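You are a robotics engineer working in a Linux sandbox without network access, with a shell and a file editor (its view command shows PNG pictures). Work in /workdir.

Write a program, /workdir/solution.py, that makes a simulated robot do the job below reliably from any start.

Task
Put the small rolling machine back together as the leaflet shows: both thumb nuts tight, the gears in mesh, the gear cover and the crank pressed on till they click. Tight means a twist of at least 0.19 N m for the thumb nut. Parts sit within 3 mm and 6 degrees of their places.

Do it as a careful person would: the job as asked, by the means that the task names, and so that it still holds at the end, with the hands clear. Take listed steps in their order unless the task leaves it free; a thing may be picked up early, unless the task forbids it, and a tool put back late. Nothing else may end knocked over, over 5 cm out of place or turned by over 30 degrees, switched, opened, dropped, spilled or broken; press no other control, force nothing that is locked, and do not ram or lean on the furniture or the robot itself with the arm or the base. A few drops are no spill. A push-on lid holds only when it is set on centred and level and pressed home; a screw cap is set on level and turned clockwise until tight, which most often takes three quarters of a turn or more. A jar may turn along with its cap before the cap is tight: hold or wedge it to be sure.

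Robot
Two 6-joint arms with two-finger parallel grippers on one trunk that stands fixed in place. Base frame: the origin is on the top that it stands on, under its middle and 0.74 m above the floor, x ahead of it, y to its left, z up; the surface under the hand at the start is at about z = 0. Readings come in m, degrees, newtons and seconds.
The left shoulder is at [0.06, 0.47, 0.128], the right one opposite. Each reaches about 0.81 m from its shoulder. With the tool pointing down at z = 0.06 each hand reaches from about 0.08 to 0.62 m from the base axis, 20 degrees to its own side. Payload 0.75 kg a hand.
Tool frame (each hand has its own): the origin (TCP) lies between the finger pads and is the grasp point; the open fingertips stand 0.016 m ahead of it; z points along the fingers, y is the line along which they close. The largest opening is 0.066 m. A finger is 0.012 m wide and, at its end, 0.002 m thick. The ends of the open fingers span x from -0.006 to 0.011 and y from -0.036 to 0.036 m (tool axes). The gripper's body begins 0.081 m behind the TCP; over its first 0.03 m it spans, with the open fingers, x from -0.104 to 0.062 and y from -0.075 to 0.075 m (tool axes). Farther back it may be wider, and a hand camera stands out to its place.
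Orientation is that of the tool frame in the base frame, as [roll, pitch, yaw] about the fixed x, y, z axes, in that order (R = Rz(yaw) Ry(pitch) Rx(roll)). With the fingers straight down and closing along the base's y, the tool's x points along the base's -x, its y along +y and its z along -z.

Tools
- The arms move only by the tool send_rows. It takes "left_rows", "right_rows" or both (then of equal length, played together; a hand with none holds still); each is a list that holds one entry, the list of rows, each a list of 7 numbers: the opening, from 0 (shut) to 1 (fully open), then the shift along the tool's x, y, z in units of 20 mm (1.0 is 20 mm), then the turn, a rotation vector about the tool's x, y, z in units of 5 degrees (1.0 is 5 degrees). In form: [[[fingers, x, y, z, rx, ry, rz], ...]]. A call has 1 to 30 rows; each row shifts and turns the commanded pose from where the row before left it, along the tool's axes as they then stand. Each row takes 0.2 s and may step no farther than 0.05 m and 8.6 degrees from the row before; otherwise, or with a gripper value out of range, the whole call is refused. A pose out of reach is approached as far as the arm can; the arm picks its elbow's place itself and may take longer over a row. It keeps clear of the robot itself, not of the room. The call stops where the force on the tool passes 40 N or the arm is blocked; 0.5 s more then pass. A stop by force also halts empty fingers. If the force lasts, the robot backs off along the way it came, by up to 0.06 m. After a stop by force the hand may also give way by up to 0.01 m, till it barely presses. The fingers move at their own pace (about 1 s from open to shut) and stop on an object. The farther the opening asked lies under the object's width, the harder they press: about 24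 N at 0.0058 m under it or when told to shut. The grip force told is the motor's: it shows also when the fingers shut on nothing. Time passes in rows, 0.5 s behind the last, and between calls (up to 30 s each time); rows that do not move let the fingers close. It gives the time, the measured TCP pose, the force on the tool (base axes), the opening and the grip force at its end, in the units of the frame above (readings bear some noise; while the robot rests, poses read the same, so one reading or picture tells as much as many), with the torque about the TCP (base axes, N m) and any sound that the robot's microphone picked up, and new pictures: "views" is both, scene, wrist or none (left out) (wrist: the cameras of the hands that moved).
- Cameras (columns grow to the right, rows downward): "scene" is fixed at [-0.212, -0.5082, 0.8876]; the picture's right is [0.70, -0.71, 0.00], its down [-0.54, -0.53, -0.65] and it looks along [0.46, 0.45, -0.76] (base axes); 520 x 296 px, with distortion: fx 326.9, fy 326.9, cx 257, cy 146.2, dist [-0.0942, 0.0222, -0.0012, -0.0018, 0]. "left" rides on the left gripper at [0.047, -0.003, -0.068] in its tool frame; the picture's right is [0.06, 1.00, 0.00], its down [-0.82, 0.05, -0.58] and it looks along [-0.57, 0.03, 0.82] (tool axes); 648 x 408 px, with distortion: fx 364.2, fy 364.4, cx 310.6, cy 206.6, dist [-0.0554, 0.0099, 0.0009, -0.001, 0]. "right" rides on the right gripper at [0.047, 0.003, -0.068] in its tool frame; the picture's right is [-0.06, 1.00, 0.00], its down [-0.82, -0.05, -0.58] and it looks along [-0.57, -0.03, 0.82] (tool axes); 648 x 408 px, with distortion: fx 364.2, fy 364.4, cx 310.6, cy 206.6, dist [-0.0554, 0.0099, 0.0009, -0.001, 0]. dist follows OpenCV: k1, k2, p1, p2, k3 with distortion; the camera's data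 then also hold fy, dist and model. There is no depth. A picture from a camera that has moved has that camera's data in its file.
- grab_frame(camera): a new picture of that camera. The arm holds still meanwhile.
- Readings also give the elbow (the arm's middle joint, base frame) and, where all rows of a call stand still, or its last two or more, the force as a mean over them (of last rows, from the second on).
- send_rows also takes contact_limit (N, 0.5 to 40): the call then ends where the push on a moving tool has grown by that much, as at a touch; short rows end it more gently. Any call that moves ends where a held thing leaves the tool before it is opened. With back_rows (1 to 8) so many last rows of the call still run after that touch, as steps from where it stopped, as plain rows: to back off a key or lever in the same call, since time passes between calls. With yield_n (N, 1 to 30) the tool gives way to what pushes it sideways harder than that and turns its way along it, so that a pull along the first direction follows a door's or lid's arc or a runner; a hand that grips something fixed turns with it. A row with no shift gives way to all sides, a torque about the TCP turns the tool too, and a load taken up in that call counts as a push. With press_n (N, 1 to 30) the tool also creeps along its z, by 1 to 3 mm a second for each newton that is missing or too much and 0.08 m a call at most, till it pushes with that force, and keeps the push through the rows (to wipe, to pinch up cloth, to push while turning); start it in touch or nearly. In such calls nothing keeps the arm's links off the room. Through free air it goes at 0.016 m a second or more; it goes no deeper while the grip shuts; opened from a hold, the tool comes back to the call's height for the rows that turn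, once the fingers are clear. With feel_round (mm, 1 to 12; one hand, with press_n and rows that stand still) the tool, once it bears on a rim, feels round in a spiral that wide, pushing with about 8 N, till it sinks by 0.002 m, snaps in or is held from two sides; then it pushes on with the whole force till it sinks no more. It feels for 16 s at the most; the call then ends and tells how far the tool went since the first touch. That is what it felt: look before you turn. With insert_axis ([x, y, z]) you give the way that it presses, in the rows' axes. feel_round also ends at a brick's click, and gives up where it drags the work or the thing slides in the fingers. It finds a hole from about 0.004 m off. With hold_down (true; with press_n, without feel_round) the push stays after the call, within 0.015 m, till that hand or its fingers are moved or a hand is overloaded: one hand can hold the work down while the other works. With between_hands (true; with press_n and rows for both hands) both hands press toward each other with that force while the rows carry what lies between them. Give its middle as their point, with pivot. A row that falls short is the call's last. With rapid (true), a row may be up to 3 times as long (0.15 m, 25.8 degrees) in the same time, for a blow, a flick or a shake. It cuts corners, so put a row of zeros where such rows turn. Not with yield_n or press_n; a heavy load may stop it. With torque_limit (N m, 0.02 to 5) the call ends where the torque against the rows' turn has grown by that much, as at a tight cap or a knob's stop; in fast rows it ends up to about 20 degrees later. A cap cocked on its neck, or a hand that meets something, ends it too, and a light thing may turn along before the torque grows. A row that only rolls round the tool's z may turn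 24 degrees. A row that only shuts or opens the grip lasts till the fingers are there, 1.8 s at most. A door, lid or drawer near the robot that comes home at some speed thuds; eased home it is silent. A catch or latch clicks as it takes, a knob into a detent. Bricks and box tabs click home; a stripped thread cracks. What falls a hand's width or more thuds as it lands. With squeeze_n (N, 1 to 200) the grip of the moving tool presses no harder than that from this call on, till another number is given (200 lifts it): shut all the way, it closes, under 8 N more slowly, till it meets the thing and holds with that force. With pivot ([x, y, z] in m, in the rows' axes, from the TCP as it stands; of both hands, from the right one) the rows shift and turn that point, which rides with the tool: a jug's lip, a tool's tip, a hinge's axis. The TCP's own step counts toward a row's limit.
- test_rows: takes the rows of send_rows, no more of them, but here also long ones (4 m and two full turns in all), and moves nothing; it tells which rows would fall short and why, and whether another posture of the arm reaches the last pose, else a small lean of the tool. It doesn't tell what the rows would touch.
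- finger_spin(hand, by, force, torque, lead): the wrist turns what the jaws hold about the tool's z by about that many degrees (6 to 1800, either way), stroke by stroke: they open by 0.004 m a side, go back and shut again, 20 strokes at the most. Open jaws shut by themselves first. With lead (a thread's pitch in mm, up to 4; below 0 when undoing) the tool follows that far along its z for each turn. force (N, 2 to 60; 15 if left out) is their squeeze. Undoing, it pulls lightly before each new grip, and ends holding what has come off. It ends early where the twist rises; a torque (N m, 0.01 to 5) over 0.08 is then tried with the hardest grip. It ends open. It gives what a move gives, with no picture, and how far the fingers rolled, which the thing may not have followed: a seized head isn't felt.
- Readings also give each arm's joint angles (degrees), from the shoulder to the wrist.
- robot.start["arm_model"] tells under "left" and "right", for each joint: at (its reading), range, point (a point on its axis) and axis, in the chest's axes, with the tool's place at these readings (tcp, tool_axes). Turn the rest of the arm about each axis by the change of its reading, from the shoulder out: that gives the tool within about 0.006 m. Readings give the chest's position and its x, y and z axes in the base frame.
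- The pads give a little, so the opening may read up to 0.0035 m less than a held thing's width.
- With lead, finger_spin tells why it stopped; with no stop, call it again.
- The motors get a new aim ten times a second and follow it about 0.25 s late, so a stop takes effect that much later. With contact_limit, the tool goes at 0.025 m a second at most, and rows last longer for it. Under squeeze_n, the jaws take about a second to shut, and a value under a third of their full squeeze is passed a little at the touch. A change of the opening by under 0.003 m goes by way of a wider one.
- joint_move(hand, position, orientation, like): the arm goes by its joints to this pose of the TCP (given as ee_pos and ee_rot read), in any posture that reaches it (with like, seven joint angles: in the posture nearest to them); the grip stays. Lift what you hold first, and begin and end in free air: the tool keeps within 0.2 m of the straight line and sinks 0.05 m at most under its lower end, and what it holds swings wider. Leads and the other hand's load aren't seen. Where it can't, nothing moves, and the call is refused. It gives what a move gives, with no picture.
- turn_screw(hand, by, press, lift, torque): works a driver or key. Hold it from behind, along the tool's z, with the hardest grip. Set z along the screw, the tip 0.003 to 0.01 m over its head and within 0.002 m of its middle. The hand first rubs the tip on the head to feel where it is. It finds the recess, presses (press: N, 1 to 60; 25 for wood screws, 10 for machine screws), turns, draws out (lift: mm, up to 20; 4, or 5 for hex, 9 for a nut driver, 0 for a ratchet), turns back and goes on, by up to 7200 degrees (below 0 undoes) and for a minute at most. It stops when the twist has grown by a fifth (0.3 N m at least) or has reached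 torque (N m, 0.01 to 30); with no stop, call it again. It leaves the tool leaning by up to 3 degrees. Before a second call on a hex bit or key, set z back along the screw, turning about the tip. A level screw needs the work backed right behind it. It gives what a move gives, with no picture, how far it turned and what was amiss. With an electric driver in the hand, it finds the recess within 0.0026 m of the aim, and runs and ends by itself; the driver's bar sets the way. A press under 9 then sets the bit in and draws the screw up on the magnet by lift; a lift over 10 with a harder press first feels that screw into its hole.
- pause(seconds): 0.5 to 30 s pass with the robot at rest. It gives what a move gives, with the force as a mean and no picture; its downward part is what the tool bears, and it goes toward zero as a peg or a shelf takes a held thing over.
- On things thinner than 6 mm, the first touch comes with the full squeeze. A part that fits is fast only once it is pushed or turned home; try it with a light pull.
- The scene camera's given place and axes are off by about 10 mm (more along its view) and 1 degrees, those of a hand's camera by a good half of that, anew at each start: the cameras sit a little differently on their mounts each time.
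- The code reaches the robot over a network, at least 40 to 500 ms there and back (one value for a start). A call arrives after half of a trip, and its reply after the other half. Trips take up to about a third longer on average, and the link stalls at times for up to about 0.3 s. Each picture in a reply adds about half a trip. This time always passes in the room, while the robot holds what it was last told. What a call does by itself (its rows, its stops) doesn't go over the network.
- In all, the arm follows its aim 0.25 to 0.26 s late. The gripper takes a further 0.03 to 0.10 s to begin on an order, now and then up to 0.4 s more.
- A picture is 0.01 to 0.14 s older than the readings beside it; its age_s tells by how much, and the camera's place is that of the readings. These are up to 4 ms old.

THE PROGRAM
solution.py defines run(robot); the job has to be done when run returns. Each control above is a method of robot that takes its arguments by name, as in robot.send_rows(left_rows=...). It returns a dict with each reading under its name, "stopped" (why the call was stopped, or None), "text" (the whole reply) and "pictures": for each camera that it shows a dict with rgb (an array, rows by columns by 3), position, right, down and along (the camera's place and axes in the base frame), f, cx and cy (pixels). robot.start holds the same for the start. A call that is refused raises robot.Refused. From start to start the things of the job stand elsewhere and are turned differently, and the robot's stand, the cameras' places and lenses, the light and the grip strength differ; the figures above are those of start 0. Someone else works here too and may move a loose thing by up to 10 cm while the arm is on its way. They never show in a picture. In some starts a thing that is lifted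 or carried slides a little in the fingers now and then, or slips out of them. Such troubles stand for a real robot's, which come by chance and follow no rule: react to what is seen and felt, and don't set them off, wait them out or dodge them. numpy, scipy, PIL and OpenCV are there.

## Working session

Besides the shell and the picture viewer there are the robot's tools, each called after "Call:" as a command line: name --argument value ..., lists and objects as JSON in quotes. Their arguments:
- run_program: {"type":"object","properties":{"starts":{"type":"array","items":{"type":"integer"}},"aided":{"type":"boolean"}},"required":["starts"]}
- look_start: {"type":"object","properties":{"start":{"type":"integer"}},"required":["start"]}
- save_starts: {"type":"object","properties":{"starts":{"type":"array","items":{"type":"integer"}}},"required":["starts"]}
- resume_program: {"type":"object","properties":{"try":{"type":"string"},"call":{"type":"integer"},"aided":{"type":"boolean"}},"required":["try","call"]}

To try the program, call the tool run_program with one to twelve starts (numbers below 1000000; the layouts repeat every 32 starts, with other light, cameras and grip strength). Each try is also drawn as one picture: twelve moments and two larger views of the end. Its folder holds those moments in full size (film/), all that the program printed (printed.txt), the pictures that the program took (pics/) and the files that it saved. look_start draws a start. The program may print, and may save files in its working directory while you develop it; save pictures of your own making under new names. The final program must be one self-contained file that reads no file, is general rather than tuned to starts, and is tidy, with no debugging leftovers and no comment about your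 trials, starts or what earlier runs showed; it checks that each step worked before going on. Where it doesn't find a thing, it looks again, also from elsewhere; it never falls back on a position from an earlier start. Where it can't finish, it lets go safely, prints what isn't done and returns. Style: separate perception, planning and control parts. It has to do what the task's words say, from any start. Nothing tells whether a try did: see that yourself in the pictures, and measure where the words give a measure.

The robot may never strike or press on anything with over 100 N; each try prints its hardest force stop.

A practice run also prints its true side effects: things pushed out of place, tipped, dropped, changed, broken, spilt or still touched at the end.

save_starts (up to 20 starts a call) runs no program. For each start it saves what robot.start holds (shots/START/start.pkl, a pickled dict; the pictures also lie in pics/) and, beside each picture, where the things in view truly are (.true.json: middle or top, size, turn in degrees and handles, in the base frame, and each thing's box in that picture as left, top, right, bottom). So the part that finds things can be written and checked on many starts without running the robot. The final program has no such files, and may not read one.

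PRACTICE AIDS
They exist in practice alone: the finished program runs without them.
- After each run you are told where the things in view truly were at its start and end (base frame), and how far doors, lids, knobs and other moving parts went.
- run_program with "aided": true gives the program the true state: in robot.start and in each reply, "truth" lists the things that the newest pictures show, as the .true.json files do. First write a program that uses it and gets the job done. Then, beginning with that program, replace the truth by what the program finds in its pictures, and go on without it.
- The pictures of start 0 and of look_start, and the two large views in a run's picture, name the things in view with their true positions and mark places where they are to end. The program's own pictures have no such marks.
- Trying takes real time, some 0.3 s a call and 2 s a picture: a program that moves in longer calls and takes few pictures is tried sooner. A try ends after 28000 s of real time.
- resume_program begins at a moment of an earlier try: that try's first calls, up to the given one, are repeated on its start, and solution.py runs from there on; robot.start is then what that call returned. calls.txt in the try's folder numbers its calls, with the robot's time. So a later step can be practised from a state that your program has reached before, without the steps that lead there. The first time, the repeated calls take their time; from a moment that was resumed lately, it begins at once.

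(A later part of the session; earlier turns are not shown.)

```bash
cd /workdir && awk '$1>=150 && $1<=190' runs/048_start15/log.txt | cut -c1-220; cat tools/fits.py tools/ld.py
```

```text
150    trk 44 see_machine machine3 0.92 148 [-0.2  0.3 -0.1  0.1  0.1 -0. ]
150 CHECK blue wiper 0.77 [ 0.36 -0.31  1.32  0.31  0.2   1.1 ] 109
150 STATE step 3 blue wiper clock 257 wall 196 cpu 22
150 plans blue wiper ['1.1', 'inf']
153    loc 45 sees blue wiper 0.96 106 [ 0.1  0.2 -0.9  0.1 -0.1 -0.1]
156    loc 46 sees blue wiper 0.93 81 [ 0.1 -0.6 -0.1 -0.2  0.1 -0.7]
160 pick left blue wiper tilt 9 lean 0 [ 0.11  0.79  0.24 -0.09  0.14 -0.05] open 0.0188 33.1 [-0.1  0.4 -0.8]
162    trk 47 see_load blue wiper 0.92 71 [-0.8 -0.5 -0.6 -0.2  0.6  0.2]
162 inspection [-35.39  35.39  25.  ] cost 2.14
164    trk 48 see_load blue wiper 1.0 70 [ 0.1 -0.1  0.2 -0.  -0.1 -0. ]
164    trk 48 see_machine machine3 0.78 110 [ 0.2  0.2  0.7  0.  -0.  -0.1]
167    hover [-0.25  0.21 28.76  0.19  0.08 -0.09] [-0.4 -0.6  1.8]
168    PECK 26 0 [-0.69 -0.86 23.46 -0.01  0.18  0.1 ] [-0.7  0.7  4.8]
169    on [-0.58 -1.65 22.95 -0.21  0.18  0.13] [ 0.3  2.4 12.8]
170    seat 3 [-0.54 -1.9  11.4  -0.2   0.11  0.14] [-0.1 -1.   5.7]
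176    trk 49 see_machine machine3 0.89 213 [-0.3 -0.5  0.2  0.1  0.2  0.2]
176 CHECK blue wiper 0.88 [ 0.28  0.02  5.67 -2.38 -1.79 -2.86] 85
176 plans blue wiper ['4.8', 'inf']
180    loc 50 sees blue wiper 0.58 54 [-1.9  2.4 -1.3 -0.5  0.   4.2]
180 plans blue wiper ['5.8', 'inf']
184    loc 51 sees blue wiper 0.53 58 [-2.6  2.3 -1.1 -0.8  0.   4.2]
184 plans blue wiper ['6.8', 'inf', '9.4']
188    loc 52 sees blue wiper 0.48 56 [-2.9  2.6 -0.4 -0.6 -0.   4. ]
188 plans blue wiper ['7.8', 'inf', '10.4']
# fits.py run cols scale half idx...   (idx: n or a-b)
exec(open('/workdir/tools/ld.py').read())
S=pickle.load(open(glob.glob('/workdir/runs/'+sys.argv[1])[0]+'/shots.pkl','rb'));ims=[]
idx=[i for a in sys.argv[5:] for i in (range(int(a.split('-')[0]),int(a.split('-')[1])+1) if '-' in a else [int(a)]) if i<len(S)]
for i in idx:
    s=S[i];p=pic(s);half=int(sys.argv[4]);sc=float(sys.argv[3])
    im=draw(p,[(SHAPES[n],T,[Thing(SHAPES[a],b) for a,b in o]) for n,g,T,sp,o in s["fits"]],sc,half or None,gain=1.2)
    ims.append(label(im,f"{i} n{s['n']} {s['tag']}"))
sheet(ims,int(sys.argv[2]),'/workdir/v/a.png')
import glob,pickle,sys,time,json
exec(''.join(open(f).read() for f in sorted(glob.glob('/workdir/src/*.py'))))
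exec(open('/workdir/x/pk.py').read())
def say(*a): pass
def true_pose(t): return upright([*t['centre'][:2],t['foot_top_z'][0]],t['yaw']*DEG)@shift(-.0327*(t['name']=='crank'))
np.set_printoptions(precision=2,suppress=True,linewidth=200)
def six(D): return np.r_[D[:3,3]/MM,rotvec(D[:3,:3])/DEG]
def pic(s):
    p=Picture(s['data']|(dict(rgb=cv2.imdecode(s['jpg'],1)) if 'jpg' in s else {}));p.pose=s['pose'];p.joints=s['q'];p.mask_fingers(inv(s['tool'])@s['pose'],s['opening']);return p
def draw(p,items,sc=3,half=None,centre=None,others=(),gain=1):
    im=cv2.resize(np.clip(p.rgb[:,:,::-1].astype(float)*gain,0,255).astype(np.uint8),None,fx=sc,fy=sc,interpolation=cv2.INTER_CUBIC);allp=[]
    for k,(sh,T,*o) in enumerate(items):
        pts=visible_edges(p,sh,T,o[0] if o else others)[0]
        if not len(pts): continue
        u=p.pixels(apply(T,pts));ok=p.shows(apply(T,pts));allp.append(u[ok])
        for a in u[ok]: cv2.circle(im,tuple(((a+.5)*sc*8-4).astype(int)),8,[(0,0,255),(0,255,0),(255,0,255),(0,255,255)][k%4],-1,cv2.LINE_AA,3)
    if half:
        c=np.array(centre) if centre is not None else (np.vstack(allp).mean(0) if sum(map(len,allp)) else p.centre);c=(c*sc).astype(int);h=int(half*sc)
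        im=np.pad(im,((h,h),(h,h),(0,0)))[c[1]:c[1]+2*h,c[0]:c[0]+2*h]
    return im
def sheet(ims,cols,out):
    h=max(i.shape[0] for i in ims);w=max(i.shape[1] for i in ims);ims=[np.pad(i,((0,h-i.shape[0]),(0,w-i.shape[1]),(0,0))) for i in ims]
    while len(ims)%cols: ims.append(ims[0]*0)
    cv2.imwrite(out,np.vstack([np.hstack(ims[i:i+cols]) for i in range(0,len(ims),cols)]))
def label(im,t): im=np.ascontiguousarray(im);cv2.putText(im,t,(3,13),0,.45,(0,255,255),1);return im
def dims(build,x0,pics,T0,sig=(2,2,.2,.1,.1,.01),psig=.7,cam=(.4,.4,.4,.1,.1,.1)):
    x=np.array(x0,float);n=len(x);m=len(pics);g=np.zeros(6);c=np.zeros((m,6))
    P=np.r_[np.broadcast_to(psig,n),sigmas(*sig),np.tile(sigmas(*cam),m)]
    f=[locate(p,build(*x),T0,np.diag(sigmas(*sig))) for p in pics];T0=max(f,key=lambda a:a.support*min(a.count,60)).pose
    for it,reach in enumerate((5,4,3,3,2,2,2,1.5,1.5)):
        H=np.diag(P**-2.);b=-np.r_[x-x0,g,c.ravel()]/P**2;sh=build(*x);res=[]
        for i,p in enumerate(pics):
            T=T0@twist(g+c[i]);eye=apply(inv(T),p.pose[:3,3]);pts,tan,sg=sh.edges(eye);ok=~sh.hides(pts,eye,-.35*MM)&p.shows(apply(T,pts))
            if ok.sum()<5: continue
            u,nr,J=linearise(p,T,pts[ok],tan[ok]);off,st=p.find_edges(u,nr,sg[ok],np.full(len(u),float(reach)));A=np.zeros((len(u),len(P)))
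            for k in range(n):
                for e in(1e-3,-1e-3):
                    p2=build(*(x+np.eye(n)[k]*e)).edges(eye)[0]
                    if len(p2)==len(pts): A[:,k]=(J[:,:3]*(p2-pts)[ok]).sum(1)/e;break
            A[:,n:n+6]=J;A[:,n+6+6*i:n+12+6*i]=J;w=st**2/(st**2+14**2)/.3**2/(1+(off/(.5*reach))**2)**2
            H+=A.T@(A*w[:,None]);b+=A.T@(w*off);res.append(np.mean((abs(off)<.9)*np.minimum(st/16,1)))
        d=np.linalg.solve(H,b);x=x+d[:n];g=g+d[n:n+6];c=c+d[n+6:].reshape(m,6)
    print('x',x,'sd',np.sqrt(np.diag(np.linalg.inv(H)))[:n],'sup',np.array(res),'pose',six(T0@twist(g)))
    return build(*x),[T0@twist(g+c[i]) for i in range(m)]

def truths(S):
    T=[]
    for s in S:
        for t in s['truth']:
            if 'centre' in t and not any(u['name']==t['name'] and norm(np.subtract(u['centre'],t['centre']))<.005 for u in T): T.append(t)
    tr={}
    for t in T: tr.setdefault(t['name'],[]).append(upright([*t['centre'][:2],t['foot_top_z'][0]],t['yaw']*DEG)@shift(-.0327*(t['name']=='crank')))
    return tr
```

```bash
cd /workdir && python tools/fits.py 048_start15 2 1.3 0 49 50 51 52; awk '$1>=122 && $1<=150' runs/048_start15/log.txt | cut -c1-220; grep -h "CHECK blue" runs/04[06]*/log.txt | cut -c1-100
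```

```text
122    trk 38 see_machine machine1 0.92 231 [ 0.3 -0.   0.2  0.2  0.1 -0. ]
122 CHECK short roller 0.79 [-0.25  0.06  0.17  0.7   0.4   0.  ] 118
122 STATE step 2 blue wiper clock 214 wall 168 cpu 19
122 plans blue wiper ['0.9', 'inf']
122 plans blue wiper ['1.1', 'inf']
122 plans blue wiper ['0.9', 'inf']
122 plans blue wiper ['1.1', 'inf']
125    loc 39 sees blue wiper 0.96 106 [ 1.7  4.2  0.1  0.4 -0.3 -0.3]
128    loc 40 sees blue wiper 0.92 82 [ 0.1 -0.9 -0.8 -0.4  0.3 -0.5]
131 pick left blue wiper tilt 9 lean 0 [-0.85  1.14 -0.53  0.01  0.01 -0.07] open 0.0188 32.5 [ 0.7 -0.3  4.1]
133    trk 41 see_load blue wiper 0.94 71 [-0.2 -0.9 -1.2 -0.4  0.5  0.1]
133 inspection [ 35.3  -35.29  25.  ] cost 2.05
135    trk 42 see_load blue wiper 0.88 71 [ 0.  -0.  -0.3 -0.   0.   0. ]
135    trk 42 see_machine machine2 0.88 104 [-0.4  0.1  0.8 -0.3  0.2  0.1]
138    hover [-0.6   0.01 28.83  0.07 -0.02 -0.2 ] [-0.3 -0.3  0.7]
139    PECK 26 0 [ 0.91  0.03 22.99 -0.03 -0.24 -0.13] [ 0.3 -0.6  2. ]
140    on [ 0.35  0.34 21.21 -0.02 -0.15  0.26] [ 0.2 -1.   1.8]
141    seat 3 [ 0.45 -0.34 11.54  0.08 -0.06  0.47] [ 1.5 -0.6  0.4]
147    trk 43 see_machine machine2 0.93 158 [ 0.2  0.1  0.1  0.2  0.1 -0. ]
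147 CHECK blue wiper 0.80 [ 0.29 -0.4   1.81  0.48  0.33  0.87] 109
150    trk 44 see_machine machine3 0.92 148 [-0.2  0.3 -0.1  0.1  0.1 -0. ]
150 CHECK blue wiper 0.77 [ 0.36 -0.31  1.32  0.31  0.2   1.1 ] 109
150 STATE step 3 blue wiper clock 257 wall 196 cpu 22
150 plans blue wiper ['1.1', 'inf']
150 CHECK blue wiper 0.65 [ 0.44  0.17 -0.73  0.15 -0.09 -1.91] 106
153 CHECK blue wiper 0.64 [ 0.49  0.12 -0.57  0.05 -0.09 -2.15] 106
186 CHECK blue wiper 0.66 [ 0.17  0.14 -0.64  0.28 -0.23  2.09] 106
189 CHECK blue wiper 0.68 [ 0.17  0.12 -0.23  0.09 -0.24  1.67] 106
859 CHECK blue wiper 0.64 [ 0.31  0.08  0.05 -0.12  0.04 -2.2 ] 64
862 CHECK blue wiper 0.69 [ 0.29  0.01  0.52  0.26 -0.18  1.8 ] 62
165 CHECK blue wiper 0.73 [ 0.24  0.1  -0.75 -0.43  0.01  1.41] 106
168 CHECK blue wiper 0.75 [-0.13 -0.1  -2.01  0.98 -0.28  1.56] 106
197 CHECK blue wiper 0.98 [-0.18 -0.19 -2.88  1.01 -0.71  0.6 ] 81
200 CHECK blue wiper 0.95 [-0.17  0.15 -3.53  1.83 -1.07  1.09] 81
855 CHECK blue wiper 0.65 [-0.47  0.02  0.79  0.25  0.21 -2.12] 65
858 CHECK blue wiper 0.98 [-0.25  0.01  0.42 -1.77  1.56  4.97] 46
147 CHECK blue wiper 0.99 [ 0.03 -0.19 -2.47 -1.4   0.62 -0.33] 81
150 CHECK blue wiper 0.99 [-0.05 -0.14 -2.46 -1.35  0.67 -0.23] 81
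184 CHECK blue wiper 0.70 [ 0.51 -0.   -0.27  0.02 -0.16 -1.8 ] 106
187 CHECK blue wiper 0.69 [-0.64 -0.13 -1.26  0.04  0.25 -1.7 ] 106
782 CHECK blue wiper 0.98 [-0.19  0.23 -0.35  1.72 -1.05  2.53] 46
785 CHECK blue wiper 0.64 [-0.44 -0.08 -0.37 -0.19  0.   -1.66] 64
151 CHECK blue wiper 1.00 [-0.17 -0.4   0.03 -0.05 -0.01  0.89] 81
154 CHECK blue wiper 0.79 [-0.62 -0.15  1.26  0.11  0.53  1.71] 107
213 CHECK blue wiper 0.95 [ 0.16 -0.02  0.99 -0.19  0.15  1.06] 109
216 CHECK blue wiper 0.96 [-0.41 -0.18 -0.18 -0.41  0.21  1.19] 106
804 CHECK blue wiper 0.98 [ 0.01  0.2   0.04  1.5  -0.92  4.37] 46
807 CHECK blue wiper 0.95 [ 0.52 -0.18  0.84  1.14 -0.81  0.73] 66
154 CHECK blue wiper 0.68 [-0.16  0.06 -0.68  0.66 -0.23  1.41] 106
157 CHECK blue wiper 0.63 [ 0.24 -0.08  1.06  0.3   0.05  1.73] 109
189 CHECK blue wiper 0.60 [-0.02 -0.03 -1.15 -0.69  0.01 -2.08] 106
192 CHECK blue wiper 0.68 [-0.03 -0.09 -1.38 -0.77  0.03 -1.91] 106
763 CHECK blue wiper 0.64 [ 0.31 -0.06  0.    0.01  0.01  1.85] 64
766 CHECK blue wiper 0.66 [ 0.34  0.01 -0.02  0.04 -0.1  -2.02] 64
166 CHECK blue wiper 0.72 [-0.67  0.23  3.02 -1.06 -0.01 -0.85] 109
169 CHECK blue wiper 0.71 [-0.46  0.15  2.57 -0.82 -0.13 -1.21] 109
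210 CHECK blue wiper 0.71 [-0.33 -0.03  1.69  0.54 -0.18  0.19] 109
213 CHECK blue wiper 0.72 [ 0.    0.11 -1.35  0.77 -0.12  2.89] 106
766 CHECK blue wiper 0.65 [ 0.17  0.03  0.14 -0.36 -0.26 -1.54] 64
769 CHECK blue wiper 0.78 [-0.41  0.48  0.72 -1.01  0.83  0.9 ] 65
152 CHECK blue wiper 0.62 [ 0.04 -0.12 -0.44 -0.26 -0.   -2.26] 106
155 CHECK blue wiper 0.62 [-0.08  0.09 -0.45  0.32  0.01 -2.43] 106
184 CHECK blue wiper 0.81 [ 0.4  -0.3  -1.09  0.08 -2.93  1.7 ] 106
187 CHECK blue wiper 0.78 [ 0.47 -0.18 -0.8   0.03 -2.94  1.64] 106
199 CHECK blue wiper 0.75 [ 0.33  0.06 -0.52 -0.03 -0.21  1.38] 106
185 CHECK blue wiper 0.70 [-0.11 -0.15  0.47  0.36  0.09 -1.72] 106
188 CHECK blue wiper 0.71 [ 0.14  0.2   0.32 -0.25 -0.08 -1.61] 106
286 CHECK blue wiper 0.92 [-5.62  0.11 -5.33 -0.54 -0.13 -1.86] 90
289 CHECK blue wiper 0.73 [ 0.33  0.11  1.95 -0.75 -0.17  2.15] 109
911 CHECK blue wiper 0.64 [-0.63 -0.03 -0.07 -0.02  0.29 -2.01] 64
914 CHECK blue wiper 0.64 [ 0.49 -0.02  0.84  0.56 -0.19  2.91] 64
158 CHECK blue wiper 0.79 [ 0.41 -0.44  2.55  0.81  0.35  1.1 ] 109
161 CHECK blue wiper 0.79 [ 0.46 -0.38  1.79  0.43  0.22  1.28] 109
186 CHECK blue wiper 0.81 [ 0.51 -0.04  1.43 -1.07  2.19  1.36] 96
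189 CHECK blue wiper 0.79 [-0.5   0.03  1.82  1.14 -2.16  1.44] 97
202 CHECK blue wiper 0.90 [-0.1  -0.02  4.55  2.02  1.48 -2.51] 83
237 CHECK blue wiper 0.61 [ 0.25 -0.15  1.35  0.33 -0.04 -1.7 ] 109
240 CHECK blue wiper 0.62 [-0.17  0.13  2.06 -0.77 -0.05 -1.75] 109
145 CHECK blue wiper 0.68 [-0.04 -0.12 -1.    0.03  2.35 -0.76] 106
148 CHECK blue wiper 0.58 [-0.1  -0.03 -1.28  0.37  2.41 -1.  ] 106
162 CHECK blue wiper 0.68 [ 0.16  0.01 -1.35  0.37  0.01 -0.6 ] 107
205 CHECK blue wiper 0.69 [ 0.02  0.03 -1.15  0.45 -0.1   1.44] 106
208 CHECK blue wiper 0.67 [-0.06 -0.    0.04  0.23 -0.05  1.62] 106
149 CHECK blue wiper 0.55 [-0.28 -0.19 -0.23  0.03 -0.03 -2.16] 106
152 CHECK blue wiper 0.56 [ 0.29  0.19 -0.18 -0.17  0.01 -2.14] 106
179 CHECK blue wiper 0.89 [ 0.25 -0.03  0.25 -0.46 -0.04  2.39] 106
182 CHECK blue wiper 0.93 [ 0.25 -0.12 -0.61 -0.4  -0.02  2.16] 106
862 CHECK blue wiper 0.58 [ 0.52  0.1   0.5  -0.21 -0.06 -1.55] 64
865 CHECK blue wiper 0.92 [ 0.45 -0.27 -0.37 -0.01 -0.09  2.88] 64
153 CHECK blue wiper 0.67 [ 0.39  0.2   1.69 -0.84 -0.08 -1.96] 109
156 CHECK blue wiper 0.66 [ 0.39  0.21  1.29 -0.63 -0.06 -1.78] 109
218 CHECK blue wiper 0.66 [ 0.28  0.04 -0.78  0.29 -0.09  1.39] 106
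221 CHECK blue wiper 0.70 [ 0.28 -0.04 -0.9   0.4  -0.15  1.44] 106
821 CHECK blue wiper 0.65 [ 0.35  0.08  0.   -0.04 -0.08 -1.87] 64
824 CHECK blue wiper 0.70 [ 0.19 -0.04 -0.17 -0.24 -0.02  1.36] 64
153 CHECK blue wiper 1.00 [ 0.22  0.38  0.38  0.23 -0.13 -0.33] 81
156 CHECK blue wiper 0.98 [ 0.2   0.41  0.22  0.29 -0.1  -0.41] 81
188 CHECK blue wiper 0.68 [ 1.4  -0.31  0.67  0.36 -0.76 -1.76] 109
191 CHECK blue wiper 0.65 [-0.34 -0.21  0.09  0.15  0.08  4.43] 106
850 CHECK blue wiper 1.00 [-0.53  0.54 -0.44  0.56 -0.35  3.02] 45
853 CHECK blue wiper 0.59 [-0.71 -0.05  1.27 -0.25  0.15  4.89] 64
159 CHECK blue wiper 0.65 [ 0.41  0.16 -0.63  0.12 -0.04 -2.3 ] 106
162 CHECK blue wiper 0.65 [ 0.4   0.16 -0.7   0.16 -0.04 -2.19] 106
195 CHECK blue wiper 0.75 [-0.38  0.04 -0.24 -0.04  0.2   1.98] 106
198 CHECK blue wiper 0.77 [ 0.33  0.01 -0.37  0.14 -0.17  1.73] 106
154 CHECK blue wiper 0.78 [ 0.72 -0.47  3.91  1.82 -0.45 -2.93] 110
157 CHECK blue wiper 0.75 [ 0.69 -0.4   2.78  1.35 -0.43 -3.05] 111
194 CHECK blue wiper 0.64 [-0.36 -0.19 -0.15  0.24  0.05 -2.4 ] 106
197 CHECK blue wiper 0.64 [-0.34 -0.21  0.25  0.44  0.09 -2.38] 106
831 CHECK blue wiper 0.66 [ 0.82 -0.11  0.66  0.35 -0.62 -3.  ] 66
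834 CHECK blue wiper 0.62 [-0.39 -0.09  0.7  -0.32 -0.06  6.45] 65
```

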